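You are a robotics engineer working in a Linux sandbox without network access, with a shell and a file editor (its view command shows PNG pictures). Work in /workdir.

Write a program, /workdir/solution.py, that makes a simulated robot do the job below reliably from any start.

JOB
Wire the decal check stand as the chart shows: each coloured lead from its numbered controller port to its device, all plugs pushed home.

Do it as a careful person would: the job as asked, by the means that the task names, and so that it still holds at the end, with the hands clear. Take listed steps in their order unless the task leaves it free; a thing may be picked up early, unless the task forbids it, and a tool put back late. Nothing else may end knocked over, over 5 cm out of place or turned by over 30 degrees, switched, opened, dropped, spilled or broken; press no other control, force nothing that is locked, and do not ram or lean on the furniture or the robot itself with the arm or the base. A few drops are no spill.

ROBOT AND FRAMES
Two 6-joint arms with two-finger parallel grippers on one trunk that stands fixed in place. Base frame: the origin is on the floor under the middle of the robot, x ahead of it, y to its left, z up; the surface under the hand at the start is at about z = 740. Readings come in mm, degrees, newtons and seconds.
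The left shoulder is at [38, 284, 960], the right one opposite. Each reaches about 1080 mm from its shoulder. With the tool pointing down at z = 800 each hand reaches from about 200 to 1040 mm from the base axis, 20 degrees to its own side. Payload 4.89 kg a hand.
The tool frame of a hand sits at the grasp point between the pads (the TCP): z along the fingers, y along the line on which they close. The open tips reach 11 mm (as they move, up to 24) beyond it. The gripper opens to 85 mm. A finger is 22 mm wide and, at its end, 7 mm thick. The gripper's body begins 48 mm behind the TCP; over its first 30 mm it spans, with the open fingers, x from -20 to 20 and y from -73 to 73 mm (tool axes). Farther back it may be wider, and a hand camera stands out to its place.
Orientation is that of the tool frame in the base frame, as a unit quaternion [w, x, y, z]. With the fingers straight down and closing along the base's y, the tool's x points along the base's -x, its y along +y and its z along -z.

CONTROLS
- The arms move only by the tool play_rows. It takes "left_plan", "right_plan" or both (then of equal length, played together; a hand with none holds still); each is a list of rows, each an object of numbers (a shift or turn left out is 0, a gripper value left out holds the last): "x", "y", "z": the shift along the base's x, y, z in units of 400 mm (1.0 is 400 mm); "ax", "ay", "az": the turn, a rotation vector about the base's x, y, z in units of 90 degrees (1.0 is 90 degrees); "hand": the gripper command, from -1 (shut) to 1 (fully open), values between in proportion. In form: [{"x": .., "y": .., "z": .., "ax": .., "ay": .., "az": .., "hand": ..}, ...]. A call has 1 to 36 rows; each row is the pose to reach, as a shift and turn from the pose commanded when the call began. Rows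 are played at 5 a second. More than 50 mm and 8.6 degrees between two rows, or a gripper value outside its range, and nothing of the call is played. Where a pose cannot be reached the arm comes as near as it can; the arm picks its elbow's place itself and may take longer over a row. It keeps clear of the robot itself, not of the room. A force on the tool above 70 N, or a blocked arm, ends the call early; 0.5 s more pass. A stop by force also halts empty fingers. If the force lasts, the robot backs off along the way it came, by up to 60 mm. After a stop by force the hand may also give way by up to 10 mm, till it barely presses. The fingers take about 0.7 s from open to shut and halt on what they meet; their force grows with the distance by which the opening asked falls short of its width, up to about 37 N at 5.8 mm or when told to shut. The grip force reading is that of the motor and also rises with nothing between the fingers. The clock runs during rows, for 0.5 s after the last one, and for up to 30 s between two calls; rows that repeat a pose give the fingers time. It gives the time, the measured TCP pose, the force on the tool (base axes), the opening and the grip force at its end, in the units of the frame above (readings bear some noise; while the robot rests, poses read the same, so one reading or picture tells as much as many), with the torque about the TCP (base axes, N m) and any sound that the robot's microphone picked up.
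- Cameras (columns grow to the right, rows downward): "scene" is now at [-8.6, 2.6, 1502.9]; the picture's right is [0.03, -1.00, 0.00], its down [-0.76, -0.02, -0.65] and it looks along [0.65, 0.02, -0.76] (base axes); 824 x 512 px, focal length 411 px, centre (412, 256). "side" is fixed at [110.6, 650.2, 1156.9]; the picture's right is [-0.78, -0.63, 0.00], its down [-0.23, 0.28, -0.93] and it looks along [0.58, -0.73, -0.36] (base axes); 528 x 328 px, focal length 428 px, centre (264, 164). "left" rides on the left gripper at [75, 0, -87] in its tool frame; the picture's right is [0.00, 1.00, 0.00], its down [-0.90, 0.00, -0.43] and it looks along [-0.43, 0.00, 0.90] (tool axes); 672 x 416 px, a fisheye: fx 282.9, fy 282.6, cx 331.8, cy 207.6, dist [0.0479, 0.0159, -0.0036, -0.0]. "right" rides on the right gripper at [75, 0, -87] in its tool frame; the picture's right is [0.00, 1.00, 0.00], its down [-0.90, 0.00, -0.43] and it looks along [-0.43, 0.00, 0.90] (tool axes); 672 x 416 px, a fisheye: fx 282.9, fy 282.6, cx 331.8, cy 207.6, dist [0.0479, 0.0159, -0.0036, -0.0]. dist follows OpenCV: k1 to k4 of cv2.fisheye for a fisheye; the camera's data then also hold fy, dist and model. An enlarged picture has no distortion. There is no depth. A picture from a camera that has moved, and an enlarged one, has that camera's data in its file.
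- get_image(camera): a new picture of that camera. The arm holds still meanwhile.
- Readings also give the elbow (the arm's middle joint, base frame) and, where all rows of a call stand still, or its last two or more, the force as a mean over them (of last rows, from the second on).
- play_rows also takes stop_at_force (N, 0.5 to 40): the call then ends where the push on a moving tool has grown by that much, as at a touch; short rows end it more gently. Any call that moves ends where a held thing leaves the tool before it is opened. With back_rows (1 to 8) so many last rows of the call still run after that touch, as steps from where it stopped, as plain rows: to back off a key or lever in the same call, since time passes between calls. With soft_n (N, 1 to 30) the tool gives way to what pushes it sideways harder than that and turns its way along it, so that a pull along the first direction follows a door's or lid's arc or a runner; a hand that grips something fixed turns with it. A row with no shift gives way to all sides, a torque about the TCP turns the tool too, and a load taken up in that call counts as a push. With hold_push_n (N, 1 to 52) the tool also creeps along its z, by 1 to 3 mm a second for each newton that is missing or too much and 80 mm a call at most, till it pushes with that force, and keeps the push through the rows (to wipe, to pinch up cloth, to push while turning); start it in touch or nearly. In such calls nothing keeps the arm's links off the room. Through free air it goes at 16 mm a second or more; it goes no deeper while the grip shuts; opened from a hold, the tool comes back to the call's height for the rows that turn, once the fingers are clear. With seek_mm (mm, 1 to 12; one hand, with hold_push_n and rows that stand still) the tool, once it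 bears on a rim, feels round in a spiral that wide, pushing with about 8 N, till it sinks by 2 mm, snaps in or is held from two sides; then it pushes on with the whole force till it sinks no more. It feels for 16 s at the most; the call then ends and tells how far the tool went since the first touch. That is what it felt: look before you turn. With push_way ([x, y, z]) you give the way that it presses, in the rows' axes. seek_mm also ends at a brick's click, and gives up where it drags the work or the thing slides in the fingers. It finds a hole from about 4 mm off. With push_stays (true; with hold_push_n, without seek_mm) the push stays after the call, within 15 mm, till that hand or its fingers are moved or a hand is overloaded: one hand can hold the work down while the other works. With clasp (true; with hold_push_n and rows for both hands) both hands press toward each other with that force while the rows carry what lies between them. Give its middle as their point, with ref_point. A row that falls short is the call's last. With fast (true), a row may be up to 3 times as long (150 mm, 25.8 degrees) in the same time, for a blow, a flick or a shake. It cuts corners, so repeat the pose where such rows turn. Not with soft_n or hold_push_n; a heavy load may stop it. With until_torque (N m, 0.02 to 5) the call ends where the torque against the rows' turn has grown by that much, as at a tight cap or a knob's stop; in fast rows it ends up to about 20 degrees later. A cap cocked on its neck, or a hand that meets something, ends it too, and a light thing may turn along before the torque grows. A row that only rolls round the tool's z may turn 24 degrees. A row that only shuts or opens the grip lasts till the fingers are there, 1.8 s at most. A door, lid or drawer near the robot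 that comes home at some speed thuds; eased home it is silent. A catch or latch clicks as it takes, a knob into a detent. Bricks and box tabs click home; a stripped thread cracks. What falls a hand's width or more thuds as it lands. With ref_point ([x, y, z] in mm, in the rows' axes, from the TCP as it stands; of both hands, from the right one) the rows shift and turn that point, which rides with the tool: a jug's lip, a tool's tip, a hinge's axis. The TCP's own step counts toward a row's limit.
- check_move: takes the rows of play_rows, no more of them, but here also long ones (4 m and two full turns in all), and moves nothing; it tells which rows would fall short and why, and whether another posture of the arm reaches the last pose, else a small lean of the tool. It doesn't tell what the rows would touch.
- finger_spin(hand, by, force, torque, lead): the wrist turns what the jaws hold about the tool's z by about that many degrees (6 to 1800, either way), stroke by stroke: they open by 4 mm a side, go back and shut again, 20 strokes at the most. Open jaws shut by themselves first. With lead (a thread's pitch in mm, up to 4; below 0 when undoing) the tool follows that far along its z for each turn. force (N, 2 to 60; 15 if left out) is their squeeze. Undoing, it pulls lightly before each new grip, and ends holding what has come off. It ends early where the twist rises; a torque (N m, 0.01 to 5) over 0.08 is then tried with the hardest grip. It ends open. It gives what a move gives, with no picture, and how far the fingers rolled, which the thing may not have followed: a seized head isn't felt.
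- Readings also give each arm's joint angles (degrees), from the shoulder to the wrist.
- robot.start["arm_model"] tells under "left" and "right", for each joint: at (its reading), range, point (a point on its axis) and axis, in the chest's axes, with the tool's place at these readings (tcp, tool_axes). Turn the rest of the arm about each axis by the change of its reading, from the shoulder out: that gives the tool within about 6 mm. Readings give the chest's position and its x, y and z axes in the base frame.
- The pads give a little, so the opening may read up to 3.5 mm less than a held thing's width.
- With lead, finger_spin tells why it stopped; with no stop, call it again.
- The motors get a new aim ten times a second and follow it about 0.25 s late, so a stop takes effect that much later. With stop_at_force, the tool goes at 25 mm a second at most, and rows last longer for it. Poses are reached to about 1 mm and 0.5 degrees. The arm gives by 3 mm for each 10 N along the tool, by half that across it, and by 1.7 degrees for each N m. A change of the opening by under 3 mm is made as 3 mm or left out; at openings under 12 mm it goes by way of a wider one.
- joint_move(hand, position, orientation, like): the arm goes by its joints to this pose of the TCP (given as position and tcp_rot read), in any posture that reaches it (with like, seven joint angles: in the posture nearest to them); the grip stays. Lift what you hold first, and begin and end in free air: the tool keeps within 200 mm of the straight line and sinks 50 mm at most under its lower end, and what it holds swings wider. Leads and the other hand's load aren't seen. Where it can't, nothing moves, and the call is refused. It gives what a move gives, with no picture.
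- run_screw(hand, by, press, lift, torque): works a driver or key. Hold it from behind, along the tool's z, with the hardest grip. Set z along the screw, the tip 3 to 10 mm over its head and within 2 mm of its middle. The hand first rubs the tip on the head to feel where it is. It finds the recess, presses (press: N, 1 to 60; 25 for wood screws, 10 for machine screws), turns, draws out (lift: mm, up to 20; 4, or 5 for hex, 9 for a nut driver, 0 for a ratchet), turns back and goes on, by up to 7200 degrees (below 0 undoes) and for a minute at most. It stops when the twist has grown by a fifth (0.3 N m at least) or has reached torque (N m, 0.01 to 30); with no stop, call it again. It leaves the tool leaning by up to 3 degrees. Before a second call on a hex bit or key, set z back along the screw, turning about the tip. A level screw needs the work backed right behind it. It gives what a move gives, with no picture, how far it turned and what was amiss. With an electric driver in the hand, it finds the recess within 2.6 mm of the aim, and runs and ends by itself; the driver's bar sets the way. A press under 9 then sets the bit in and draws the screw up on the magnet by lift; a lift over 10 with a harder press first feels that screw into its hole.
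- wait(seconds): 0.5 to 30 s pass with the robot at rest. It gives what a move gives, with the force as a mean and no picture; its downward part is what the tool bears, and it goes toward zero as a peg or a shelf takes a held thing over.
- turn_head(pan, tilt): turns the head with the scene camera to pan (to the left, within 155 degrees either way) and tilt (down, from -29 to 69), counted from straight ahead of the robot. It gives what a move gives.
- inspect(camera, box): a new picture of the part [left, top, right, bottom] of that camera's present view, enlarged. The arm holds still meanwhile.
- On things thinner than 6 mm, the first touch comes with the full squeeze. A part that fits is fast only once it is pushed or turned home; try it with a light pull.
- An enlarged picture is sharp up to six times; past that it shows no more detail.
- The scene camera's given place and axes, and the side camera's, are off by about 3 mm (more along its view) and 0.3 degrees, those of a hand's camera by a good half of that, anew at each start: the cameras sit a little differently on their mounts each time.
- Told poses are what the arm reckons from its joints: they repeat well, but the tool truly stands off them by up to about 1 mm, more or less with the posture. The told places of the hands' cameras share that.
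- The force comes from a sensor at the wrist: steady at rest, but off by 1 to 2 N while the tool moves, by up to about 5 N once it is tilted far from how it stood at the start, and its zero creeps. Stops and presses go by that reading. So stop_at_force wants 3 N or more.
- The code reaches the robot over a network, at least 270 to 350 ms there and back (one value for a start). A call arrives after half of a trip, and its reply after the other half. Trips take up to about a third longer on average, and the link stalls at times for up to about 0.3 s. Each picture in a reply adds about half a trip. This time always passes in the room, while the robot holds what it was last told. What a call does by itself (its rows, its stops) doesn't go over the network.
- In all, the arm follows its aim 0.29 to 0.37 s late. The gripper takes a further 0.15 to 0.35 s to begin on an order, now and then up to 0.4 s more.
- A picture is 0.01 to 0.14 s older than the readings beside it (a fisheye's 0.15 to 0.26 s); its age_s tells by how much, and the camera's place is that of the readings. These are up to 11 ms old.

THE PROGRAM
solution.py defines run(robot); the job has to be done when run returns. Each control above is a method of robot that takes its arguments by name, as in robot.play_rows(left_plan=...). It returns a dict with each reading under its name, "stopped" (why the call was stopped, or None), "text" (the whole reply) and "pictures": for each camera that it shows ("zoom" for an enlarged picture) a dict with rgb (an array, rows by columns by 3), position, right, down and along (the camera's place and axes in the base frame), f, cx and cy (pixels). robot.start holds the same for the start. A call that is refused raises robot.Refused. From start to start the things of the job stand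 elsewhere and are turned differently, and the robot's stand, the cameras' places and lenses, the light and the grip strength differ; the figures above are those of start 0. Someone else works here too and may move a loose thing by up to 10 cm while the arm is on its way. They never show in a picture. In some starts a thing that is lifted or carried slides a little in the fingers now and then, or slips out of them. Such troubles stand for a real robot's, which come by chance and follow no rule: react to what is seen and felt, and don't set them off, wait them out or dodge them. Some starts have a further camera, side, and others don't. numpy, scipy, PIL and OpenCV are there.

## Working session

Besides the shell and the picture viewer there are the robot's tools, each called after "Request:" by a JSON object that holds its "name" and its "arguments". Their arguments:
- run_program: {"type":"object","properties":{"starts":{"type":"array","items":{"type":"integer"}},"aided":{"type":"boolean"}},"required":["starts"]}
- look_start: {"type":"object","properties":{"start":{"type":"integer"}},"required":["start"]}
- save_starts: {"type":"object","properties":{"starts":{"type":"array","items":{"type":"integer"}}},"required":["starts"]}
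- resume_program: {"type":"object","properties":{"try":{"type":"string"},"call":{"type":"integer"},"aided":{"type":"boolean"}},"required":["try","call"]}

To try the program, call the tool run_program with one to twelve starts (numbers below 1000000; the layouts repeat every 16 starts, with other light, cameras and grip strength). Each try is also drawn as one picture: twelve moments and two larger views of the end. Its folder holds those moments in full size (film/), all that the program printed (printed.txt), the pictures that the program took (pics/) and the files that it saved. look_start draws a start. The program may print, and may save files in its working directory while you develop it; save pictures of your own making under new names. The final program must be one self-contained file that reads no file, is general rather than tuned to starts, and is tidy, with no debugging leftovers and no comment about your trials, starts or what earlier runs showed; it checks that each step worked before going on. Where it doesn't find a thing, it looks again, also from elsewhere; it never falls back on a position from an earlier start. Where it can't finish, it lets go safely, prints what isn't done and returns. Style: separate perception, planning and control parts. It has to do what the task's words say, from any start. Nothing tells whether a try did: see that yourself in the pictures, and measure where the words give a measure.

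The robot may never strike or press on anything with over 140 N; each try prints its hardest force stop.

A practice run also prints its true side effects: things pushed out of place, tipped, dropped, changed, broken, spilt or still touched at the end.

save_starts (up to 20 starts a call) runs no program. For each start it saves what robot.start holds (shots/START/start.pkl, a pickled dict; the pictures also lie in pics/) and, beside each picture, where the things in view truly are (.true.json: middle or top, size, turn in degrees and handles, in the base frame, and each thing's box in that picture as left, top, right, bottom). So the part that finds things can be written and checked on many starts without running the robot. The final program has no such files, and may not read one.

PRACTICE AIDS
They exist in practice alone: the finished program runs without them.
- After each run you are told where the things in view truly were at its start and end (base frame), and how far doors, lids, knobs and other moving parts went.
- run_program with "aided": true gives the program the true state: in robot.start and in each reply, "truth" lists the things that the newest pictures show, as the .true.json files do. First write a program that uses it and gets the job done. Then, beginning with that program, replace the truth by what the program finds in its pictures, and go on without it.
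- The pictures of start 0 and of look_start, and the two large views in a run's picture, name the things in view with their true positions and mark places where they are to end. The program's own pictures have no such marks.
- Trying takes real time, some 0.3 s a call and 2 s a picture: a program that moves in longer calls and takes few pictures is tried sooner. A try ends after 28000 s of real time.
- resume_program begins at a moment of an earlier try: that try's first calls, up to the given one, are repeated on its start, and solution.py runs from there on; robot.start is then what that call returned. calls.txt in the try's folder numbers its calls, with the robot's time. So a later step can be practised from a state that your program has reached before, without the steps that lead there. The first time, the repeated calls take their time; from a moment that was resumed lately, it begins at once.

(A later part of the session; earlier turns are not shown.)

```bash
cd /workdir && cat src/c_plugs.py src/d_plan.py
```

```text
# ---------------------------------------------------------------------------- perception: plugs

@dataclass(eq=False)
class Plug:
    colour: str
    kind: Kind
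    place: np.ndarray           # the middle of its body
    axes: np.ndarray            # rows: towards its nose, left, up
    score: float = 0.0

    @property
    def yaw(self):
        return yaw_of(self.axes[0])

    @property
    def tip(self):
        return self.place + (BODY_LENGTH / 2 + self.kind.nose) * self.axes[0]


@lru_cache(maxsize=None)
def plug_parts(kind):
    """The corners of a plug's convex parts (body, sleeve, start of the cord) in its own axes."""
    angles = np.linspace(0, 2 * np.pi, 16, endpoint=False)

    def rings(*sections):
        return np.vstack([np.c_[np.full(16, x), r * np.cos(angles), r * np.sin(angles)] for x, r in sections])

    end, radius = BODY_LENGTH / 2, BODY_HEIGHT / 2
    if kind.flat:
        ball = rings(*((3 * np.sin(a), 3 * np.cos(a)) for a in np.radians([-90, -60, -30, 0, 30, 60, 90])))
        body = np.vstack([ball + corner for corner in block_corners(
            np.zeros(3), 0, (3 - end, end - 3), (3 - kind.width / 2, kind.width / 2 - 3), (3 - radius, radius - 3))])
    else:
        body = rings((end, radius), (1.7 - end, radius), (0.5 - end, radius - 0.5), (-end, radius - 1.7))
    tail = -end - SLEEVE_LENGTH
    return body, rings((-end, 4.5), (tail, 3.0)), rings((tail, CORD_WIDTH / 2), (tail - 20, CORD_WIDTH / 2))


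def draw_plug(sheet, eye, plug):
    """How much of each cell of the sheet the plug covers, as seen from `eye`."""
    fine = 3
    image = np.zeros((sheet.shape[0] * fine, sheet.shape[1] * fine), np.uint8)
    for part in plug_parts(plug.kind):
        rows, cols = sheet.cell(sheet.behind(plug.place + part @ plug.axes, eye))
        corners = np.round((np.c_[cols, rows] * fine + fine // 2) * 16).astype(np.int32)
        cv2.fillConvexPoly(image, cv2.convexHull(corners), 255, shift=4)
    return cv2.resize(image, sheet.shape[::-1], interpolation=cv2.INTER_AREA).astype(np.float32) / 255


def match_plug(likeness, sheet, eye, guess, reach, blur):
    """The guess shifted along the sheet, by `reach` (ahead, aside) at most, to where it fits best."""
    normal = np.cross(sheet.first, sheet.second)
    aside = np.cross(normal, guess.axes[0])
    aside /= np.linalg.norm(aside)
    frame = sheet.behind(guess.place, eye), np.cross(aside, normal), aside
    span = np.array([[-40.0, 30.0], [-20.0, 20.0]])
    inner = Sheet(*frame, *span, sheet.step)
    outer = Sheet(*frame, *(span + np.outer(reach, [-1, 1])), sheet.step)
    shape = draw_plug(inner, eye, guess)
    outline = shape - cv2.GaussianBlur(shape, (0, 0), blur / sheet.step, borderType=cv2.BORDER_REPLICATE)
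    patch = sheet.read(likeness, outer.points())
    scores = (cv2.matchTemplate(patch, outline / np.sum(outline * shape), cv2.TM_CCORR)
              * cv2.matchTemplate(patch, shape / shape.sum(), cv2.TM_CCORR))
    row, col = np.unravel_index(scores.argmax(), scores.shape)
    return replace(guess, place=guess.place + outer.point(row, col) - inner.corner, score=float(scores[row, col]))


class TableView:
    """The leads in front of the stand as one picture shows them on a level sheet."""

    def __init__(self, picture, sheet, stand):
        self.eye, self.sheet = picture.position, sheet
        points = sheet.points()
        image = picture.sample(points)
        seen = ndimage.minimum_filter(image.max(2) > 12, 5)
        if stand is not None:
            seen &= stand.gap(points) > -6
        image = cv2.GaussianBlur(image, (0, 0), 0.6)
        self.likeness = colour_likeness(image, np.median(image[seen], axis=0) if seen.any() else np.ones(3))
        for likeness in self.likeness.values():
            likeness *= seen & (self.wide(likeness) < 0.1)
        tinted = ndimage.maximum_filter(sum(self.likeness.values()), 3) > 0.2
        self.likeness["white"] = self.whiteness(image.mean(2), seen & ~tinted)
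        self.leads = np.minimum(sum(self.likeness.values()), 1)

    def wide(self, image):
        """The image without the bright things that are as narrow as plugs."""
        return cv2.morphologyEx(image, cv2.MORPH_OPEN, np.ones((self.sheet.cells(36),) * 2))

    def whiteness(self, grey, plain):
        """Narrow things that are brighter than the table round them (0..1); `plain` is what has no hue."""
        stride = self.sheet.cells(4)
        coarse = np.where(ndimage.minimum_filter(plain, self.sheet.cells(5)), grey, 255)[::stride, ::stride]
        table = cv2.resize(ndimage.median_filter(coarse, int(64 / stride / self.sheet.step) | 1), grey.shape[::-1])
        table = np.maximum(table, self.wide(grey))
        expected = np.minimum(0.16 * table, np.maximum(0.6 * (255 - table), 6))
        return np.clip(((grey - table) / (expected + 1e-3) - 0.3) / 0.5, 0, 1) * plain

    def match(self, guess, turns, reach):
        """The best fit near a guess; another lead's cord may lie on a part of the plug."""
        evidence = 0.7 * self.likeness[guess.colour] + 0.3 * self.leads
        return max((match_plug(evidence, self.sheet, self.eye, replace(guess, axes=level_axes(guess.yaw + turn)),
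                               reach, 3.0) for turn in turns), key=lambda plug: plug.score)

    def plugs(self, colour, kind):
        """The plugs of one colour, the clearest first."""
        size = self.sheet.cells(11)
        filled = cv2.GaussianBlur(cv2.blur(self.likeness[colour], (size, size)), (0, 0), 2.5 / self.sheet.step)
        found = []
        for _ in range(5):
            row, col = np.unravel_index(filled.argmax(), filled.shape)
            if filled[row, col] < 0.45:
                break
            cv2.circle(filled, (int(col), int(row)), self.sheet.cells(8), 0, -1)
            rough = self.match(Plug(colour, kind, self.sheet.point(row, col), level_axes(0)), range(0, 360, 15), (16, 5))
            plug = self.match(rough, [way + turn for way in (0, 180) for turn in range(-12, 13, 3)], (8, 3))
            if plug.score > 0.15 and all(np.linalg.norm(plug.place - other.place) > 11 for other in found):
                found.append(plug)
                filled[ndimage.maximum_filter(draw_plug(self.sheet, self.eye, plug) > 0, 5)] = 0
        return sorted(found, key=lambda plug: -plug.score)

    def clutter(self, plug):
        """What lies near a plug, on a sheet in its own axes: (sheet, beside it, on it, thick things)."""
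        sheet = Sheet(plug.place, plug.axes[0], plug.axes[1], (-60, 40), (-35, 35), 0.5)
        points = sheet.points()
        outline = draw_plug(sheet, self.eye, plug) > 0.5
        leads = self.sheet.read(self.leads, points) > 0.6
        others = leads & (self.sheet.read(self.likeness[plug.colour], points) < 0.3)
        beside = ndimage.binary_opening(
            others | (leads & ~ndimage.maximum_filter(outline, sheet.cells(5))), np.ones((3, 3)))
        over = beside & ndimage.minimum_filter(outline, sheet.cells(3))
        thick = ndimage.distance_transform_edt(beside) * sheet.step > 4.8
        return sheet, beside, over, beside & ndimage.maximum_filter(thick, sheet.cells(10))


def find_held_plug(picture, guess):
    """The plug between the fingers, by its edges; it may have slid or tipped in their plane."""
    sheet = Sheet(guess.place, guess.axes[0], guess.axes[1], (-56, 46), (-24, 24), 0.25)
    image = cv2.GaussianBlur(picture.sample(sheet.points()), (0, 0), 1.0)
    if guess.colour == "white":
        strength = np.log(image.mean(2) + 10) / 0.03
    else:
        chroma = np.ptp(image, axis=2) * colour_likeness(image, np.percentile(image, 70, axis=(0, 1)))[guess.colour]
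        strength = np.log(chroma + 25) / 0.15
    edges = np.tanh(strength - cv2.GaussianBlur(strength, (0, 0), 0.8 / sheet.step))
    edges[np.abs((sheet.points() - guess.place) @ guess.axes[1]) > guess.kind.width / 2 - 1.5] = 0
    fits = []
    for pitch in np.arange(-30, 31, 1.0):
        axes = Rotation.from_rotvec(-pitch * guess.axes[1], degrees=True).apply(guess.axes)
        plug = match_plug(0.5 + edges / 2, sheet, picture.position, replace(guess, axes=axes), (12, 1), 0.8)
        doubt = (pitch / 60) ** 2 + (np.linalg.norm(plug.place - guess.place) / 25) ** 2
        fits.append((plug.score * (1 - doubt), plug))
    return max(fits, key=lambda fit: fit[0])[1]


# ---------------------------------------------------------------------------- planning

LEAN = 3.0                  # keeps the wrist back from the devices
FINGER_WIDTH = 22.0
FINGER_THICKNESS = 7.0
FINGER_REACH = 24.0         # of the nearly shut tips beyond the TCP
SHOULDERS = {"left": np.array([38.0, 284.0]), "right": np.array([38.0, -284.0])}
ARM_REACH = 925.0           # level distance from the shoulder, tool down
LYING_Z = TABLE_Z + BODY_HEIGHT / 2


@dataclass
class Pose:
    position: np.ndarray
    yaw: float
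    lean: float = LEAN

    @property
    def rotation(self):
        return tool_rotation(self.yaw, self.lean)

    def shifted(self, shift):
        return replace(self, position=self.position + shift)

    def towards(self, other, part):
        return Pose(*(mine + part * (its - mine) for mine, its in
                      ((self.position, other.position), (self.yaw, other.yaw), (self.lean, other.lean))))


def pose_of_tips(place, yaw, lean=LEAN):
    """The pose that puts the middle of the nearly shut finger tips at a place."""
    return Pose(place - tool_rotation(yaw, lean).apply([0, 0, FINGER_REACH]), yaw, lean)


def in_tool(plug, position, rotation):
    return replace(plug, place=rotation.inv().apply(plug.place - position), axes=rotation.inv().apply(plug.axes))


def in_room(held, position, rotation):
    return replace(held, place=position + rotation.apply(held.place), axes=rotation.apply(held.axes))


@dataclass
class Grasp:
    """Where the fingers take a plug, counted from its middle."""
    ahead: float
    aside: float
    height: float           # of the tips over the table
    opening: float
    cost: float

    def pose(self, plug):
        place = plug.place + self.ahead * plug.axes[0] + self.aside * plug.axes[1]
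        return pose_of_tips(np.array([*place[:2], TABLE_Z + self.height]), plug.yaw)


def plan_grasp(view, plug):
    """The grasp that keeps the fingers off everything else; they may stay above cords on the table."""
    sheet, beside, over, thick = view.clutter(plug)
    local = (sheet.points() - plug.place) @ plug.axes.T
    grasps = []
    for ahead in (-3.0, 1.0, -7.0):
        between = np.abs(local[..., 0] - ahead) < FINGER_WIDTH / 2 + 1.5
        for play, aside in ((6, 0), (4, 0), (5, 2.5), (5, -2.5), (2.5, 0)):
            opening = plug.kind.width + 2 * play
            swept = between & (np.abs(local[..., 1] - aside) < opening / 2 + FINGER_THICKNESS + 1.5)
            cords, on_top, plugs = (np.sum(mask & swept) * sheet.step ** 2 for mask in (beside, over, thick))
            cost = 0.05 * (6 - play) + 0.04 * abs(aside) + 0.05 * abs(ahead + 3)
            if on_top > 6 or plugs > 3:
                cost += 4 + (on_top + plugs) / 50
            if cords > 3:
                grasps.append(Grasp(ahead, aside, CORD_WIDTH + 0.6, opening, cost + 1 + cords / 200))
            else:
                grasps.append(Grasp(ahead, aside, 1.5, opening, cost))
    return min(grasps, key=lambda grasp: grasp.cost)


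def stretch(hand, *places):
    return max(np.linalg.norm(place[:2] - SHOULDERS[hand]) for place in places)


@dataclass
class Step:
    plug: Plug
    port: Port
    hand: str
    cost: float


def plan_steps(stand, view, loose, setbacks):
    """The plugs that could be put in next, the most promising first.

    Free plugs go before covered ones, and near ones before far ones, since finished leads hang over
    the near part of the table. `setbacks` counts the failed tries for each port.
    """
    steps = []
    for colour, plugs in loose.items():
        ports = sorted((p for p in stand.ports if p.colour == colour and not p.done), key=lambda p: stand.side(p.place))
        plugs = sorted(plugs, key=lambda plug: stand.side(plug.place))
        if len(plugs) < len(ports):
            ports.sort(key=lambda port: min((np.linalg.norm(port.place - p.place) for p in plugs), default=0))
        for plug, port in zip(plugs, ports):
            hand = min(HANDS, key=lambda hand: stretch(hand, plug.place, port.place))
            cost = (plan_grasp(view, plug).cost + stand.gap(plug.place) / 200
                    + np.linalg.norm(plug.place - port.place) / 400 + 1.5 * setbacks[port]
                    + (plug.score < 0.3) - 0.7 * (len(ports) == 1))
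            steps.append(Step(plug, port, hand, cost))
    return sorted(steps, key=lambda step: step.cost)


def aim_plug(held, tip, yaw):
    """The pose that holds a plug level along `yaw` with its tip at a place; `held` is in tool axes."""
    lean = float(np.clip(np.degrees(np.arctan2(held.axes[0, 2], -held.axes[0, 0])), -2, 20))
    return Pose(tip - tool_rotation(yaw, lean).apply(held.tip), yaw, lean)
```

```bash
cd /workdir && cat src/e_control.py src/f_job.py; cat mk.py dbg.py dev.py lg.sh
```

```text
# ---------------------------------------------------------------------------- control

WIDE_OPEN = 85.0
FREE_STEP, CARRY_STEP, TURN_STEP = 45.0, 20.0, 8.0      # for each row
MOST_ROWS = 36


class Setback(Exception):
    """A step did not work; the job looks again and goes on."""


class Body:
    """The robot's arms, grippers and cameras."""

    def __init__(self, robot):
        self.robot = robot
        self.readings = dict(robot.start)
        self.aims = {hand: self.measured(hand) for hand in HANDS}      # as commanded: position, rotation
        self.poses = {hand: Pose(np.zeros(3), 0.0) for hand in HANDS}
        self.camera_errors = {camera: np.zeros(3) for camera in ("scene", *HANDS)}
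        self.grip_boxes = {}
        for hand in HANDS:
            self.take_over(hand)
            position, rotation = self.aims[hand]
            corners = block_corners(np.zeros(3), 0, (-45, 50), (-26, 26), (19,))
            self.grip_boxes[hand] = Picture(robot.start["pictures"][hand]).box_round(position + rotation.apply(corners))

    def call(self, name, **arguments):
        reply = getattr(self.robot, name)(**arguments)
        self.readings.update(reply)
        return reply

    def measured(self, hand):
        quaternion = np.roll(self.readings[hand + "_tcp_rot"], -1)
        return np.array(self.readings[hand + "_position"], float), Rotation.from_quat(quaternion)

    def opening(self, hand):
        return self.readings[hand + "_gripper_width"]

    def take_over(self, hand):
        """Go on from where the hand really is."""
        position, rotation = self.aims[hand] = self.measured(hand)
        yaw = self.poses[hand].yaw
        yaw += wrap(yaw_of(rotation.apply([0, 1, 0])) - 90 - yaw)
        self.poses[hand] = Pose(position, yaw, float(np.degrees(np.arcsin(rotation.apply([0, 0, 1]) @ heading(yaw)))))

    def play(self, paths, opening=None, **options):
        """Play equally long lists of poses, one for each hand named; gives the last reply."""
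        length = len(next(iter(paths.values())))
        for first in range(0, length, MOST_ROWS):
            plans = {}
            for hand, path in paths.items():
                position, rotation = self.aims[hand]
                plans[hand + "_plan"] = rows = []
                for pose in path[first:first + MOST_ROWS]:
                    values = np.r_[(pose.position - position) / 400,
                                   (pose.rotation * rotation.inv()).as_rotvec(degrees=True) / 90]
                    rows.append(dict(zip(("x", "y", "z", "ax", "ay", "az"), map(float, values))))
                    if opening is not None:
                        rows[-1]["hand"] = float(2 * opening / WIDE_OPEN - 1)
            reply = self.call("play_rows", **plans, **options)
            for hand, path in paths.items():
                pose = self.poses[hand] = path[:first + MOST_ROWS][-1]
                self.aims[hand] = pose.position, pose.rotation
                if reply["stopped"] or "hold_push_n" in options:
                    self.take_over(hand)
            if reply["stopped"]:
                break
        return reply

    def path(self, hand, goals, step):
        path = [self.poses[hand]]
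        for goal in goals:
            start = path[-1]
            count = 1 + int(max(np.linalg.norm(goal.position - start.position) / step,
                                np.hypot(goal.yaw - start.yaw, goal.lean - start.lean) / TURN_STEP))
            path += [start.towards(goal, k / count) for k in range(1, count + 1)]
        return path[1:]

    def move(self, routes, opening=None, step=FREE_STEP, **options):
        """Take each hand through its list of poses; it is a setback if one doesn't arrive."""
        paths = {hand: self.path(hand, goals, step) for hand, goals in routes.items()}
        length = max(map(len, paths.values())) + 1
        reply = self.play({hand: path + path[-1:] * (length - len(path)) for hand, path in paths.items()},
                          opening, **options)
        if reply["stopped"]:
            raise Setback(reply["stopped"])
        for hand in routes:
            if np.linalg.norm(self.measured(hand)[0] - self.poses[hand].position) > 8:
                raise Setback(f"the {hand} hand fell short of its goal")

    def feel(self, hand, goal, force, step):
        """Move towards a pose till something is touched; gives the way that is left."""
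        self.play({hand: self.path(hand, [goal], step) + [goal]}, stop_at_force=force)
        return goal.position - self.measured(hand)[0]

    def set_fingers(self, hand, opening):
        self.play({hand: [self.poses[hand]] * 4}, opening)
        return self.opening(hand)

    def push(self, hand, way, force, seek):
        """Press along `way`, feeling round for the hole; tells whether a catch was heard."""
        reply = self.play({hand: [self.poses[hand]] * 8}, hold_push_n=force, seek_mm=seek,
                          push_way=[float(v) for v in way])
        return "snap" in reply["text"]

    def look(self, camera, box=None):
        """A picture, or an enlarged part of it, with the camera's known error taken off."""
        if box is None:
            picture = Picture(self.call("get_image", camera=camera)["pictures"][camera])
        else:
            picture = Picture(self.call("inspect", camera=camera, box=box)["pictures"]["zoom"])
        error = self.camera_errors[camera]
        picture.position += self.measured(camera)[1].apply(error) if camera in HANDS else error
        return picture


# ---------------------------------------------------------------------------- the job

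PARKING = {"left": Pose(np.array([520.0, 560.0, 1120.0]), 0.0), "right": Pose(np.array([520.0, -580.0, 1120.0]), 0.0)}
HEAD_TURNS = ((-5, 47), (12, 42), (-22, 52))
TRAVEL_Z = 940.0            # of the TCP, over the stand's boxes and what stands near
HOVER = 85.0                # over a grasp, for the look at the plug
CARRY_Z = TABLE_Z + 62      # of a carried plug, over those that are plugged in
PUSH_FORCE = 22.0
MOST_ROUNDS = 45


class Job:
    def __init__(self, robot):
        self.body = Body(robot)
        self.refusal = robot.Refused
        self.stand = None
        self.overview = None
        self.setbacks = Counter()

    # ---- getting to know the stand

    def zoom(self, origin, yaw, ahead, aside, heights):
        corners = block_corners(np.array([origin[0], origin[1], 0.0]), yaw, ahead, aside, heights)
        return self.body.look("scene", self.overview.box_round(corners))

    def read_stand(self):
        """Find the ports with the head, and from the chart the colour that each takes."""
        for pan, tilt in HEAD_TURNS:
            self.body.call("turn_head", pan=pan, tilt=tilt)
            self.overview = self.body.look("scene")
            for near in find_controller(self.overview):
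                zooms = [self.zoom(near, 0, (-80, 30), aside, (TABLE_Z, TABLE_Z + BOX_HEIGHT))
                         for aside in ((-170, 170), (130, 470), (-470, -130))]
                stand = find_stand(zooms, near)
                if stand is None:
                    continue
                chart = read_chart(self.zoom(stand.middle, stand.yaw, (140, 260), (-190, 190), (820, 1090)))
                if assign_colours(stand, chart, [read_label(stand, device, zooms) for device in stand.devices]):
                    return stand
        return None

    def survey_pose(self, side, gap):
        rotation = tool_rotation(self.stand.yaw, 30)
        camera = self.stand.at(gap, side, self.stand.middle[2] + 125)
        return Pose(camera - rotation.apply([75, 0, -87]), self.stand.yaw, 30)

    def survey(self):
        """Measure the ports with each hand's own camera, which is set true by its view of the fingers."""
        body, stand = self.body, self.stand
        views = {hand: [] for hand in HANDS}
        for left, right, gap in ((280, -70, 205), (70, -280, 205), (170, -170, 190), (330, -20, 190), (20, -330, 190)):
            goals = {"left": self.survey_pose(left, gap), "right": self.survey_pose(right, gap)}
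            body.move({hand: self.route(hand, goal) for hand, goal in goals.items()}, WIDE_OPEN)
            for hand in HANDS:
                views[hand].append((body.look(hand), *body.measured(hand)))
            if len(views["left"]) < 2:
                continue
            errors = {hand: camera_error(views[hand]) for hand in HANDS}
            places = {hand: locate_ports(stand, [picture.moved(rotation.apply(errors[hand]))
                                                 for picture, _, rotation in views[hand]]) for hand in HANDS}
            if all(found is not None for found in places.values()):
                break
        else:
            return False
        shift = np.mean(list(places.values()), axis=(0, 1)) - np.mean([port.place for port in stand.ports], axis=0)
        body.camera_errors = {**errors, "scene": shift}
        self.overview = self.overview.moved(shift)
        stand.middle = stand.middle + shift
        stand.yaw = yaw_of(np.mean([found[PORT_COUNT] - found[-1] for found in places.values()], axis=0)) - 90
        for index, port in enumerate(stand.ports):
            port.place = port.place + shift
            port.seen_by = {hand: found[index] for hand, found in places.items()}
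        return True

    # ---- moving about

    def route(self, hand, goal):
        """From where the hand is to a pose, keeping high on the way."""
        start = self.body.poses[hand]
        if np.linalg.norm((goal.position - start.position)[:2]) < 250 and min(start.position[2], goal.position[2]) > 820:
            return [goal]
        high = [pose.shifted((TRAVEL_Z - pose.position[2]) * UP) for pose in (start, goal) if pose.position[2] < TRAVEL_Z]
        return [*high, goal]

    def park(self):
        routes = {hand: self.route(hand, PARKING[hand]) for hand in HANDS
                  if np.linalg.norm(self.body.poses[hand].position - PARKING[hand].position) > 5}
        if routes:
            self.body.move(routes)

    # ---- looking at the leads

    def take_stock(self):
        """Mark the ports that hold their plug; gives the view of the table and the loose plugs by colour."""
        stand = self.stand
        picture = self.zoom(stand.middle, stand.yaw, (-310, 0), (-520, 520), (TABLE_Z, TABLE_Z + BOX_HEIGHT))
        seated = []
        row = TableView(picture, level_sheet(stand.middle, stand.yaw, (-90, 40), (-460, 460), 1.0), None)
        for port in stand.ports:
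            home = Plug(port.colour, port.kind, port.place - BODY_LENGTH / 2 * heading(stand.yaw), level_axes(stand.yaw))
            seen = row.match(home, (0,), (8, 4))
            log("seat", port.colour, port.name, port.done, round(seen.score, 2), seen.place - home.place)
            if port.done:
                seated.append(home)
        view = TableView(picture, level_sheet(stand.at(0, 0, LYING_Z), stand.yaw, (-340, 10), (-560, 560), 1.0), stand)
        loose = {}
        for colour in COLOURS:
            free = [port for port in stand.ports if port.colour == colour and not port.done]
            if free:
                plugs = [plug for plug in view.plugs(colour, free[0].kind)
                         if all(np.linalg.norm(view.sheet.behind(s.place, view.eye) - plug.place) > 25 for s in seated)]
                loose[colour] = plugs[:len(free)]
        return view, loose

    def close_look(self, hand, plug):
        """Find a plug again from right above it; gives it with its grasp."""
        for _ in range(3):
            hover = pose_of_tips(plug.place + HOVER * UP, plug.yaw)
            self.body.move({hand: self.route(hand, hover)}, WIDE_OPEN)
            sheet = level_sheet(plug.place, plug.yaw, (-100, 60), (-80, 80), 0.5)
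            view = TableView(self.body.look(hand), sheet, self.stand)
            plugs = [p for p in view.plugs(plug.colour, plug.kind) if p.score > 0.25]
            if not plugs:
                raise Setback(f"the {plug.colour} plug is not where it was")
            seen = min(plugs, key=lambda p: np.linalg.norm(p.place - plug.place) - 40 * p.score)
            log("close", seen.place - plug.place, round(wrap(seen.yaw - plug.yaw)), round(seen.score, 2))
            if np.linalg.norm(seen.place - plug.place) < 15 and abs(wrap(seen.yaw - plug.yaw)) < 20:
                return replace(seen, axes=level_axes(seen.yaw)), plan_grasp(view, seen)
            plug = seen
        raise Setback(f"the {plug.colour} plug doesn't lie still")

    def look_at_grip(self, hand, held):
        """The held plug as it now sits between the fingers (tool axes)."""
        picture = self.body.look(hand, self.body.grip_boxes[hand])
        frame = self.body.measured(hand)
        seen = in_tool(find_held_plug(picture, in_room(held, *frame)), *frame)
        log("held", seen.place - held.place, round(seen.score, 2),
            round(float(np.degrees(np.arcsin(seen.axes[0] @ held.axes[2]))), 1), seen.tip - held.tip)
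        return seen

    # ---- handling a plug

    def pick(self, hand, plug):
        """Take a plug off the table; gives it in tool axes."""
        body = self.body
        plug, grasp = self.close_look(hand, plug)
        log("grasp", grasp, plug.place, round(plug.yaw))
        pose = grasp.pose(plug)
        pose.yaw = body.poses[hand].yaw + wrap(pose.yaw - body.poses[hand].yaw)
        body.move({hand: [pose.shifted(60 * UP), pose.shifted(20 * UP)]}, grasp.opening, step=15)
        left = body.feel(hand, pose, 4, 3)
        log("down", left)
        if left[2] < -5:
            raise Setback("something lies in the fingers' way")
        width = body.set_fingers(hand, 0)
        log("width", width, body.readings[hand + "_grasp_force"])
        if abs(width - plug.kind.width) > 1.2:
            raise Setback(f"the fingers hold {width} mm, which is not the {plug.colour} plug")
        held = in_tool(plug, *body.measured(hand))
        return replace(held, place=held.place * [1, 0, 1], axes=tool_rotation(0, LEAN).as_matrix())

    def carry(self, hand, held, port):
        """Bring a plug before its port, over the other plugs and clear of the stand."""
        body, stand = self.body, self.stand
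        start = body.poses[hand]
        lifted = start.shifted((CARRY_Z - LYING_Z) * UP)
        lifted = lifted.shifted(-max(55 - stand.gap(start.position), 0) * heading(stand.yaw))
        goal = aim_plug(held, port.seen_by[hand] - 8 * heading(stand.yaw), stand.yaw)
        above = goal.shifted((CARRY_Z - port.place[2]) * UP - 12 * heading(stand.yaw))
        body.move({hand: [lifted, above, goal]}, step=CARRY_STEP)

    def insert(self, hand, held, port):
        """Push a plug home."""
        body, way = self.body, heading(self.stand.yaw)
        for seek in (4, 7):
            if abs(body.opening(hand) - held.kind.width) > 1.5:
                raise Setback(f"the {held.colour} plug has left the fingers")
            seen = self.look_at_grip(hand, held)
            body.move({hand: [aim_plug(seen, port.seen_by[hand] - 2.5 * way, self.stand.yaw)]}, step=5)
            heard = body.push(hand, way, PUSH_FORCE, seek)
            depth = (in_room(seen, *body.measured(hand)).tip - port.seen_by[hand]) @ way
            log("push", heard, round(depth - held.kind.nose, 1))
            self.look_at_grip(hand, held)
            if heard:
                return
            body.move({hand: [body.poses[hand].shifted(-(depth + 8) * way)]}, step=5)
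        raise Setback(f"the {held.colour} plug didn't go into {port.name}")

    def let_go(self, hand, width):
        body = self.body
        body.set_fingers(hand, width + 10)
        body.move({hand: [body.poses[hand].shifted(45 * UP - 6 * heading(self.stand.yaw))]}, step=15)

    def lay_down(self, hand):
        """Set whatever is held on the table before the stand, and leave it."""
        body, stand = self.body, self.stand
        body.take_over(hand)
        pose = body.poses[hand]
        if 3 < body.opening(hand) < 30 and body.readings[hand + "_grasp_force"] > 10 and pose.position[2] > 775:
            pose = replace(pose.shifted(-max(90 - stand.gap(pose.position), 0) * heading(stand.yaw)), lean=LEAN)
            body.move({hand: [pose]}, step=CARRY_STEP)
            body.feel(hand, pose.shifted((TABLE_Z + 2 + FINGER_REACH - pose.position[2]) * UP), 4, 4)
        self.let_go(hand, max(body.opening(hand), BODY_HEIGHT))

    def connect(self, step):
        held = self.pick(step.hand, step.plug)
        self.carry(step.hand, held, step.port)
        self.insert(step.hand, held, step.port)
        self.let_go(step.hand, held.kind.width)
        step.port.done = True

    def work(self):
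        self.park()
        self.stand = self.read_stand()
        if self.stand is None or not self.survey():
            print("Not done: the stand's ports or its chart could not be made out.")
            return
        log("stand", self.stand.middle, round(self.stand.yaw, 2), self.body.camera_errors,
            [p.seen_by for p in self.stand.controller[:1]])
        for _ in range(MOST_ROUNDS):
            self.park()
            view, loose = self.take_stock()
            steps = plan_steps(self.stand, view, loose, self.setbacks)
            if not steps or sum(self.setbacks.values()) > 8:
                break
            step = steps[0]
            log("STEP", step.plug.colour, step.port.name, step.hand, step.plug.place, round(step.plug.yaw),
                round(step.cost, 2), {c: len(p) for c, p in loose.items()})
            try:
                self.connect(step)
            except Setback as trouble:
                print(f"Trying again: {trouble}.")
                self.setbacks[step.port] += 1
                self.lay_down(step.hand)
        missing = [f"{port.colour} at {port.name}" for port in self.stand.ports if not port.done]
        print("Not done: " + ", ".join(missing) if missing else "All leads are plugged in.")


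def run(robot):
    Job(robot).work()
import glob,sys,re
src=''.join(open(f).read() for f in sorted(glob.glob('/workdir/src/*.py')))
if 'final' in sys.argv:
    import ast
    lines=src.split('\n'); drop=set()
    for n in ast.walk(ast.parse(src)):
        if isinstance(n,ast.Expr) and isinstance(n.value,ast.Call) and getattr(n.value.func,'id','')=='log':
            drop|=set(range(n.lineno-1,n.end_lineno))
    src='\n'.join(l for i,l in enumerate(lines) if i not in drop)
else:
    src+=open('/workdir/dbg.py').read()
    for a in sys.argv[1:]: src+=open(a).read()
compile(src,'solution.py','exec')
open('/workdir/solution.py','w').write(src)


# ---- development only
import pickle as _pickle
np.set_printoptions(precision=1, suppress=True, linewidth=250)
_state = {"n": 0, "t": 0.0, "f": None, "pics": []}
def log(*a):
    if _state["f"] is None: _state["f"] = open("log.txt", "a")
    print("%d t%.0f" % (_state["n"], _state["t"]), *a, file=_state["f"], flush=True)
_print = print
def print(*a, **k):
    if "file" not in k: log("PRINT", *a)
    _print(*a, **k)
_call = Body.call
def _logged(self, name, **k):
    r = _call(self, name, **k)
    _state["n"] += 1; _state["t"] = r.get("time", _state["t"])
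    extra = [l[:150] for l in r["text"].split("\n") if not l.startswith(("left", "right", "chest", "head", "time", "scene", "zoom"))]
    if name == "play_rows":
        hs = [h for h in HANDS if h + "_plan" in k]
        log("  .", len(k[hs[0] + "_plan"]), *[(r[h + "_position"], r[h + "_contact_force"], r[h + "_gripper_width"]) for h in hs], *extra)
    if name in ("get_image", "inspect"):
        _state["pics"].append((_state["n"], k, {h: (self.readings[h + "_position"], self.readings[h + "_tcp_rot"]) for h in HANDS}, dict(self.camera_errors), r.get("truth")))
        _pickle.dump(_state["pics"], open("pics.pkl", "wb"))
    return r
Body.call = _logged
_run = run
def run(robot):
    job = Job(robot)
    try:
        job.work()
    finally:
        if job.stand: _pickle.dump(dict(middle=job.stand.middle, yaw=job.stand.yaw, ports=[(p.name, p.kind.name, p.place, p.seen_by, p.colour) for p in job.stand.ports]), open("stand.pkl", "wb"))
import glob,json,cv2,numpy as np,types,sys
def build(parts=None):
    src=''.join(open(f).read() for f in sorted(glob.glob('/workdir/src/*.py')))
    return src
def module():
    open('/workdir/_m.py','w').write(build())
    import importlib,_m; return importlib.reload(_m)
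M=module()
def pic(path):
    path=path[:-4] if path.endswith('.png') else path
    d=json.load(open(path+'.json')); d['rgb']=cv2.imread(path+'.png')[...,::-1].copy(); return M.Picture(d)
from sheet import sheet
np.set_printoptions(precision=2,suppress=True,linewidth=200)
def pics(d):
    return [pic(p) for p in sorted(glob.glob(d+'/pics/*.png')) if not p.split('/')[-1].startswith('000')]
import pickle
class Run:
    def __init__(s,d):
        s.d=d if d.startswith('runs') else 'runs/'+d
        s.meta=pickle.load(open(s.d+'/pics.pkl','rb'))
        s.files=[p for p in sorted(glob.glob(s.d+'/pics/*.png')) if not p.split('/')[-1].startswith('000')]
        s.at={m[0]:i for i,m in enumerate(s.meta)}
        d=pickle.load(open(s.d+'/stand.pkl','rb'))
        ports=[M.Port(n,[k for k in M.KINDS if k.name==kn][0],pl,sb,c) for n,kn,pl,sb,c in d['ports']]
        s.stand=M.Stand(d['middle'],d['yaw'],ports[:6],ports[6:])
    def file(s,n): return s.files[s.at[n]]
    def frame(s,n):
        m=s.meta[s.at[n]]; p,q=m[2][m[1]['camera']]; return np.array(p),M.Rotation.from_quat(np.roll(q,-1))
    def truth(s,n): return s.meta[s.at[n]][4]
    def pic(s,n):
        m=s.meta[s.at[n]]; P=pic(s.file(n)); c=m[1]['camera']; e=m[3][c]
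        return P.moved(e if c=='scene' else s.frame(n)[1].apply(e))
    def crop(s,n,box=None):
        im=cv2.imread(s.file(n)); m=s.meta[s.at[n]][1]
        if box: im=im[box[1]:box[3],box[0]:box[2]]
        elif m['camera']!='scene' and 'box' not in m: im=im[60:340,192:472]
        im=cv2.resize(im,None,fx=2,fy=2) if im.shape[1]<400 else im.copy()
        cv2.putText(im,'%s:%d'%(s.d[9:],n),(3,22),0,0.8,(255,0,255),2); return im
grep -vE " seat |   \. " runs/$1/log.txt | sed -E 's/Grasp\(ahead=//; s/, aside=|, height=|, opening=|, cost=/ /g; s/([0-9]\.[0-9]{2})[0-9]+/\1/g; s/\{.*\}//; s/ from the left//; s/controller //; s/ +/ /g; s/Trying again: //' | awk '/STEP/{printf "\n"} {if(!/STEP/){$2=""}; printf "%s |",$0}' | cut -c1-${2:-400}; echo
```

```bash
cd /workdir && ls runs runs/007_start2 runs/007_start2/film; cat sheet.py; ls shots/0 shots/0/pics; cat runs/007_start2/printed.txt
```

```text
runs:
002_start0
003_start0
004_start0
005_start0
006_start1
006_start12
006_start13
006_start14
006_start15
006_start2
006_start4
006_start5
006_start8
006_start9
007_start0
007_start13
007_start15
007_start2

runs/007_start2:
calls.txt
film
film.png
log.txt
pics
pics.pkl
printed.txt
solution.py
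stand.pkl

runs/007_start2/film:
00_0s.png
01_28s.png
02_54s.png
03_79s.png
04_104s.png
05_144s.png
06_175s.png
07_223s.png
08_280s.png
09_354s.png
10_438s.png
11_528s.png
import sys,glob,cv2,numpy as np
def sheet(files,out,w=400,cols=4):
    ims=[]
    for f in files:
        im=cv2.imread(f) if isinstance(f,str) else f
        im=cv2.resize(im,(w,int(im.shape[0]*w/im.shape[1])),interpolation=cv2.INTER_AREA)
        if isinstance(f,str): cv2.putText(im,f.split('/')[-1][:-4],(3,14),0,0.45,(255,0,255),1)
        ims.append(im)
    rows=[]
    for i in range(0,len(ims),cols):
        r=ims[i:i+cols]; h=max(a.shape[0] for a in r); R=np.zeros((h,w*cols,3),np.uint8)
        for j,a in enumerate(r): R[:a.shape[0],j*w:(j+1)*w]=a
        rows.append(R)
    cv2.imwrite(out,np.vstack(rows))
if __name__=='__main__':
    sheet(sys.argv[4:],sys.argv[1],int(sys.argv[2]),int(sys.argv[3]))
shots/0:
pics
start.pkl

shots/0/pics:
000_left.json
000_left.png
000_left.true.json
000_right.json
000_right.png
000_right.true.json
000_scene.json
000_scene.png
000_scene.true.json
000_side.json
000_side.png
000_side.true.json
Trying again: something lies in the fingers' way.
Trying again: something lies in the fingers' way.
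Trying again: the fingers hold 3.6 mm, which is not the orange plug.
Trying again: something lies in the fingers' way.
Trying again: the fingers hold 5.3 mm, which is not the orange plug.
All leads are plugged in.
```

View /workdir/start0/pics/000_scene.png

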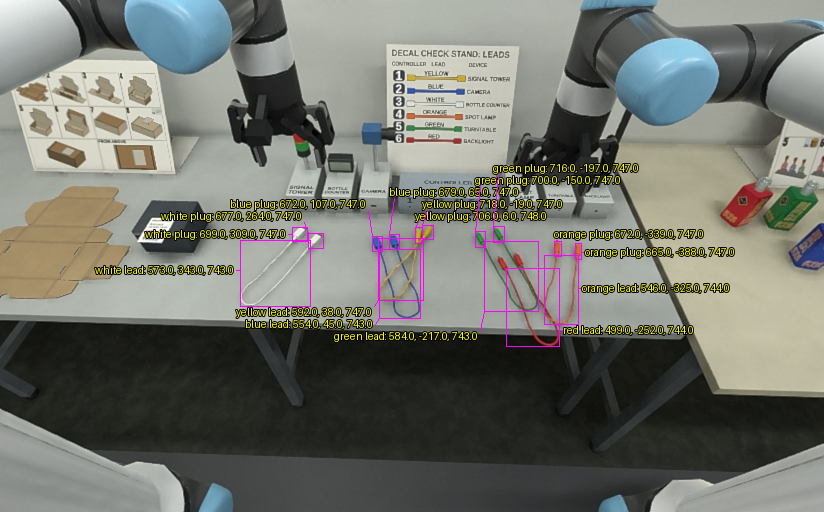

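View /workdir/runs/007_start2/film.png

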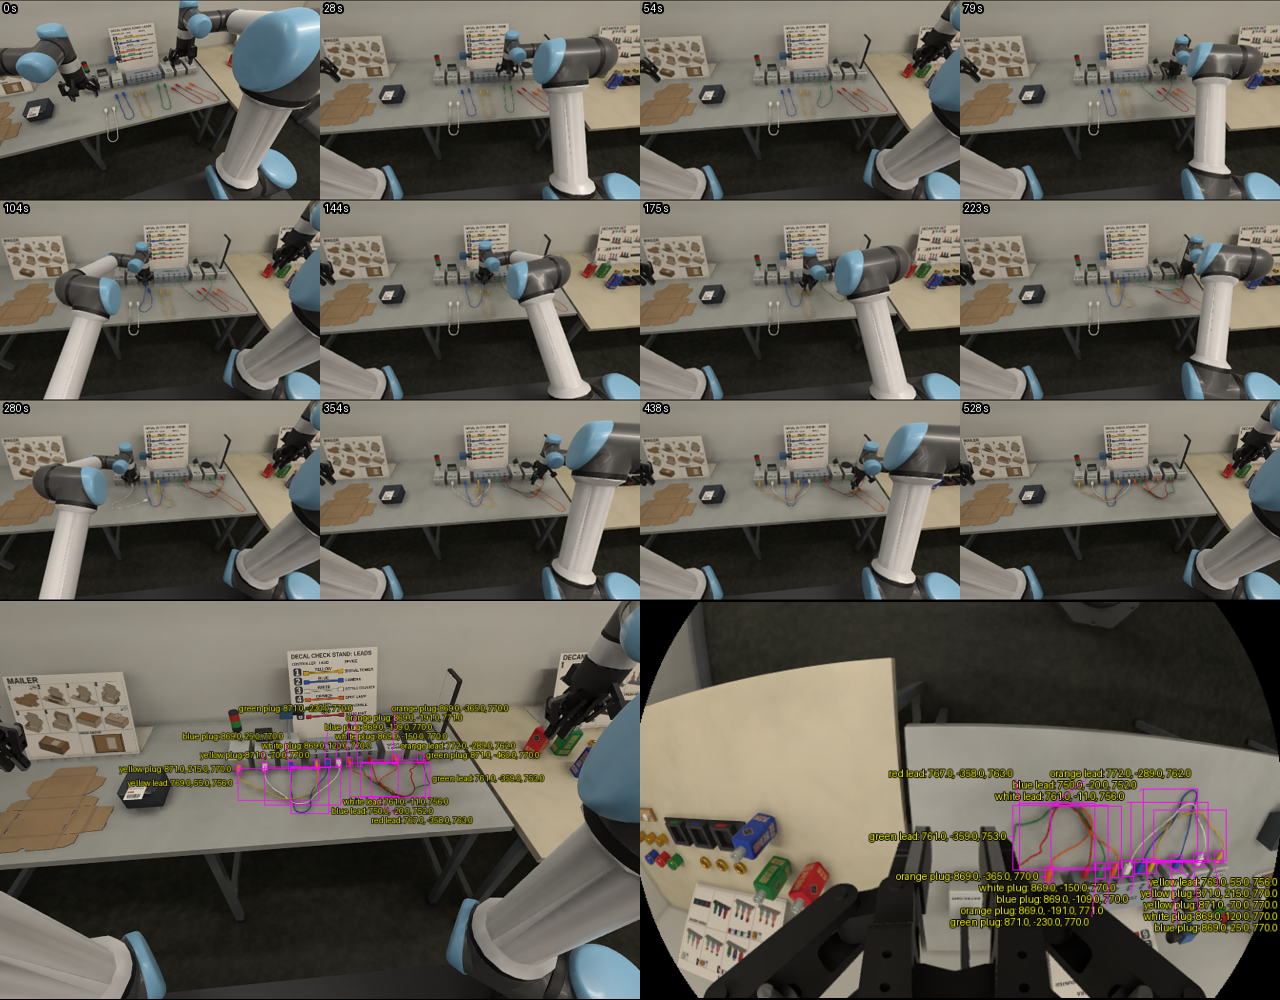

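```bash
cd /workdir && bash lg.sh 007_start2 330; cat t4.py; cat t7.py
```

```text
13  stand [ 885.5 -170.6 769.3] -0.09 ] |
15 t22 STEP green port 5 right [ 816.3 -255.4 747. ] -9 0.54  |17  close [-1.6 0.6 0. ] 3 0.7 |17  grasp -3.0 0 1.5 26.0 0.0) [ 814.6 -254.8 747. ] -6 |19  down [-0.3 -0.2 -0. ] |20  width 13.9 21.6 |22  held [-0. 0.3 0. ] 0.37 -1.5 [0. 0.3 0.8] |24  push True 0.2 |25  held [-0.2 -0. 0. ] 0.21 -1.5 [-0.2 -0. 0.8] |
29 t54 STEP green device 5 right [ 810.2 -305.3 747. ] -6 0.11  |31  close [-1.2 -0.9 0. ] 0 0.72 |31  grasp -3.0 0 1.5 26.0 0.0) [ 809. -306.3 747. ] -6 |33  down [-0.2 -0.3 0.2] |34  width 13.9 22.0 |36  held [-0. 0. -0.] 0.34 -3.0 [0.1 0. 1.5] |38  push True 0.3 |39  held [-0. 0.2 0. ] 0.24 -1.5 [0. 0.2 0.8] |
43 t87 STEP blue device 3 left [796.8 50.3 747. ] 9 0.68  |45  close [-0.1 0.3 0. ] 0 0.81 |45  grasp -3.0 0 1.5 30.0 0.0) [796.6 50.6 747. ] 9 |47  down [ 0.3 0.1 -0.2] |48  width 18.0 21.8 |50  held [-1. -0.2 0.1] 0.4 -3.0 [-0.9 -0.2 1.3] |52  push True 1.1 |53  held [-0.7 0. 0. ] 0.36 -1.5 [-0.7 0. 0.7] |
57 t126 STEP blue port 2 right [808.8 0. 747. ] 18 0.03  |59  close [-0.7 0.4 0. ] 0 0.85 |59  grasp -3.0 0 1.5 30.0 0.0) [808.1 0.5 747. ] 18 |61  down [-0.5 -0.1 0.3] |62  width 18.0 21.8 |64  held [-1. 0.5 0.1] 0.41 -4.5 [-0.8 0.5 1.9] |66  push True -0.2 |67  held [-0.5 -0. 0. ] 0.29 -4.5 [-0.3 -0. 1.9] |
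71 t165 STEP yellow port 1 right [ 783.6 -128.4 747. ] 3 0.81  |73  close [-0.5 0.4 0. ] 0 0.89 |73  grasp -3.0 0 1.5 26.0 0.0) [ 783. -128. 747.] 3 |75  down [-0. -0.3 0.5] |76  width 13.9 21.8 |78  held [-0.2 0. 0. ] 0.36 -1.5 [-0.2 0. 0.8] |80  push True -0.2 |81  held [ 0.2 0. -0. ] 0.27 -0.0 [ 0.2 0. -0. ] |
85 t199 STEP red device 6 right [ 783.9 -394.4 747. ] 30 0.99  |87  close [-2.2 -0.1 0. ] 0 0.82 |87  grasp -3.0 0 1.5 26.0 0.0) [ 781.6 -394.5 747. ] 30 |89  down [-0.3 -0.2 0.6] |90  width 13.9 22.7 |92  held [ 0. -0. -0.] 0.37 -1.5 [ 0. -0. 0.6] |94  push True 0.7 |95  held [ 0.2 0.2 -0. ] 0.25 -1.5 [0.3 0.2 0.6] |
99 t231 STEP red port 6 right [ 763.9 -343.4 747. ] 36 0.27  |101  close [-2.6 -0.1 0. ] 0 0.83 |101  grasp -3.0 0 1.5 22.0 0.1) [ 761.2 -343.5 747. ] 36 |103  down [-0.7 -0.1 -1.1] |104  width 13.9 21.8 |106  held [-0.7 -0. 0. ] 0.36 -1.5 [-0.7 -0. 0.7] |108  push True 0.0 |109  held [-0.5 -0.2 0. ] 0.18 -1.5 [-0.5 -0.2 0.7] |
113 t263 STEP white device 2 left [689. 128.7 747. ] 0 1.48  |115  close [-1. 0. 0.] 0 0.59 |115  grasp -3.0 0 1.5 30.0 0.0) [688. 128.7 747. ] 0 |117  down [-0.5 0.8 0.6] |118  width 18.0 21.5 |120  held [-0.5 0.2 0. ] 0.08 -3.0 [-0.4 0.2 1.3] |122  push True 0.1 |123  held [-1. -0. 0.1] 0.09 -1.5 [-1. -0. 0.7] |
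127 t295 STEP white port 3 right [709.5 28.3 747. ] -72 0.81  |129  close [-0.9 0.3 0. ] 0 0.58 |129  grasp -3.0 0 1.5 30.0 0.0) [708.6 28.6 747. ] -72 |131  down [-0.5 -0.1 0.4] |132  width 18.0 21.7 |134  held [ 0.5 0.7 -0. ] 0.07 -1.5 [0.5 0.7 0.6] |136  push True 0.1 |137  held [ 0.5 0.3 -0. ] 0.08 -1.5 [0.5 0.3 0.6] |
141 t329 STEP yellow device 1 left [802.5 -66.1 747. ] -9 1.99  |143  close [ 0.5 -0.6 0. ] -3 0.74 |143  grasp -3.0 2.5 4.6 24.0 np.float64(1.58)) [803. -66.7 747. ] -12 |145  down [-0.9 -0.1 -5.9] |145  PRINT something lies in the fingers' way. |
149 t349 STEP orange port 4 right [ 746.1 -445.5 747. ] 36 2.79  |151  close [-2.9 -0.4 0. ] 0 0.66 |151  grasp -3.0 0 4.6 26.0 np.float64(6.48)) [ 743.2 -445.9 747. ] 36 |153  down [-0.9 -0.1 -7.5] |153  PRINT something lies in the fingers' way. |
157 t366 STEP yellow device 1 left [806.6 -61.3 747. ] -6 3.24  |159  close [-0.3 -0.4 0. ] -3 0.84 |159  grasp -3.0 2.5 4.6 24.0 np.float64(1.44)) [806.3 -61.8 747. ] -9 |161  down [ 0.5 0.7 -1.4] |162  width 13.6 22.3 |164  held [-2. -0.3 0.1] 0.29 -1.5 [-1.9 -0.3 0.9] |166  push True 0.2 |167  held [-1.5 -0.2 0.1] 0.22 3.0 [-
171 t402 STEP orange device 4 right [ 766.4 -500.9 747. ] 36 6.87  |173  close [-3.1 0.6 0. ] 0 0.6 |173  grasp -7.0 0 4.6 26.0 np.float64(6.95)) [ 763.3 -500.3 747. ] 36 |175  down [-0.3 0.5 -2. ] |176  width 3.6 22.1 |176  PRINT the fingers hold 3.6 mm, which is not the orange plug. |
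182 t424 STEP orange port 4 right [ 751.3 -441.9 747. ] 33 8.53  |184  close [-3.3 0.2 0. ] 3 0.64 |184  grasp -3.0 0 4.6 26.0 np.float64(6.56)) [ 747.9 -441.6 747. ] 36 |186  down [ 0.9 -0.1 -5.5] |186  PRINT something lies in the fingers' way. |
190 t441 STEP orange device 4 right [ 772.9 -507.9 747. ] 33 9.06  |192  close [-3.1 0.1 0. ] 0 0.76 |192  grasp -3.0 0 4.6 26.0 np.float64(1.73)) [ 769.8 -507.9 747. ] 33 |194  down [-0.2 -0.2 -0.7] |195  width 5.3 21.5 |195  PRINT the fingers hold 5.3 mm, which is not the orange plug. |
199 t460 STEP orange device 4 right [ 788.8 -534.9 747. ] 15 3.97  |201  close [-3.5 -0.4 0. ] 0 0.83 |201  grasp -3.0 0 1.5 26.0 0.0) [ 785.3 -535.3 747. ] 15 |203  down [-0.7 0.5 -1.4] |204  width 13.9 21.7 |206  held [ 1.7 -0. -0.1] 0.41 -1.5 [ 1.8 -0. 0.5] |208  push True -0.0 |209  held [ 1.7 -0. -0.1] 0.25 -1.5 [ 1.8 -0. 0
213 t492 STEP orange port 4 right [ 811.3 -395.9 747. ] 27 9.78  |215  close [ 4.8 -1.4 0. ] -36 0.39 |217  close [-0.2 0.2 0. ] 0 0.6 |217  grasp -3.0 0 4.6 26.0 np.float64(7.05)) [ 816. -397.1 747. ] -9 |219  down [-0.3 -0.4 0.4] |220  width 13.9 21.8 |222  held [ 0.5 -0. -0. ] 0.31 -1.5 [ 0.5 -0. 0.6] |224  push True -0.1 |22

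from dev import *
import time
K=dict(yellow=0,green=0,orange=1,red=1,blue=2,white=2)
out=[];out2=[]
def show(v,P,found):
    im=P.sample(v.sheet.points())[...,::-1].astype(np.uint8).copy()
    im[v.likeness['white']>0.5]=(255,255,0)
    for p in found:
        cs,_=cv2.findContours((M.draw_plug(v.sheet,v.eye,p)>0.5).astype(np.uint8),0,1); cv2.drawContours(im,cs,-1,(255,0,255),1)
    return im[::-1,::-1].copy()
for d in sorted(glob.glob('runs/006_*')):
    P=pics(d); T=json.load(open(d+'/truth.json'))
    st=M.find_stand(P[1:4],M.find_controller(P[0])[0])
    if not st: continue
    Q=[M.locate_ports(st,pp) for pp in ([P[6],P[8]],[P[7],P[9]])]
    print([q is not None for q in Q]);Q=[q for q in Q if q is not None]
    sh=np.mean(Q,axis=(0,1))-np.mean([p.place for p in st.ports],0); sh[2]=0
    P[5].position+=sh; st.middle+=sh
    t=time.time(); v=M.TableView(P[5],M.level_sheet(st.at(0,0,747),st.yaw,(-300,10),(-500,500),1.0),st)
    F=[p for c,k in K.items() for p in v.plugs(c,M.KINDS[k])]
    def err(p):
        c=[t for t in T if t['name']==p.colour+' plug']
        if not c: return '%s %.2f'%(p.colour[0],p.score)
        q=p.place+(15-(13.5 if p.kind.name=='jack' else 16))*p.axes[0]
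        t=min(c,key=lambda t:np.linalg.norm(q-t['centre'])); e=p.axes@(q-t['centre'])
        return '%s %.2f(%.0f,%.0f,%.0f)'%(p.colour[0],p.score,e[0],e[1],M.wrap(p.yaw-t['yaw']-90))
    print(d[9:],sh,round(time.time()-t,1),' '.join(map(err,F)))
    out.append(show(v,P[5],F))
    for k,c in ((10,'white'),(11,'orange')):
        t=[t for t in T if t['name']==c+' plug'][0]; t0=time.time()
        v=M.TableView(P[k],M.level_sheet(np.array(t['centre']),t['yaw']+90,(-90,50),(-80,80),0.5),st)
        F=v.plugs(c,M.KINDS[K[c]]); print('  ',end=' ');print('',round(time.time()-t0,1),' '.join(map(err,F)))
        out2.append(show(v,P[k],F))
sheet(out,'v/a.png',900,2);sheet(out2,'v/b.png',300,6)
from dev import *
import sys
out=[]
for d in sys.argv[1:]:
  for d in sorted(glob.glob('runs/'+d)):
    r=Run(d); st=r.stand; line=[]
    for m in r.meta:
        if m[0]<15 or not m[4] or (m[1]['camera']!='scene' and 'box' in m[1]): continue
        T=[t for t in m[4] if t['name']=='white plug' and t['centre'][2]<755]
        if m[1]['camera']=='scene': sh=M.level_sheet(st.at(0,0,747),st.yaw,(-340,10),(-560,560),1.0)
        else:
            p,R=r.frame(m[0]); T=[t for t in T if np.linalg.norm((p-t['centre'])[:2])<15]
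            if not T: continue
            sh=M.level_sheet(np.array(T[0]['centre']),M.yaw_of(R.apply([0,1,0]))-90,(-100,60),(-80,80),0.5)
        if not T: continue
        P=r.pic(m[0]); v=M.TableView(P,sh,st); F=v.plugs('white',M.KINDS[2])
        good=[max([p.score for p in F if np.linalg.norm(p.place-t['centre'])<7 and abs(M.wrap(p.yaw-t['yaw']-90))<10],default=0) for t in T]
        bad=[round(p.score,2) for p in F if all(np.linalg.norm((p.place-t['centre'])[:2])>35 for t in m[4] if t['name']=='white plug')]
        line.append('%d%s %.2f%s'%(m[0],m[1]['camera'][0],min(good),bad or ''))
        if (bad or min(good)<0.3 or m[0] in(141,99)) and m[1]['camera']=='scene':
            im=P.sample(v.sheet.points())[...,::-1].astype(np.uint8).copy(); im[v.likeness['white']>0.5]=(255,255,0); out.append(im[::-1,::-1])
    print(d,' | '.join(line))
if out: sheet(out[:4],'v/a.png',900,2)
```

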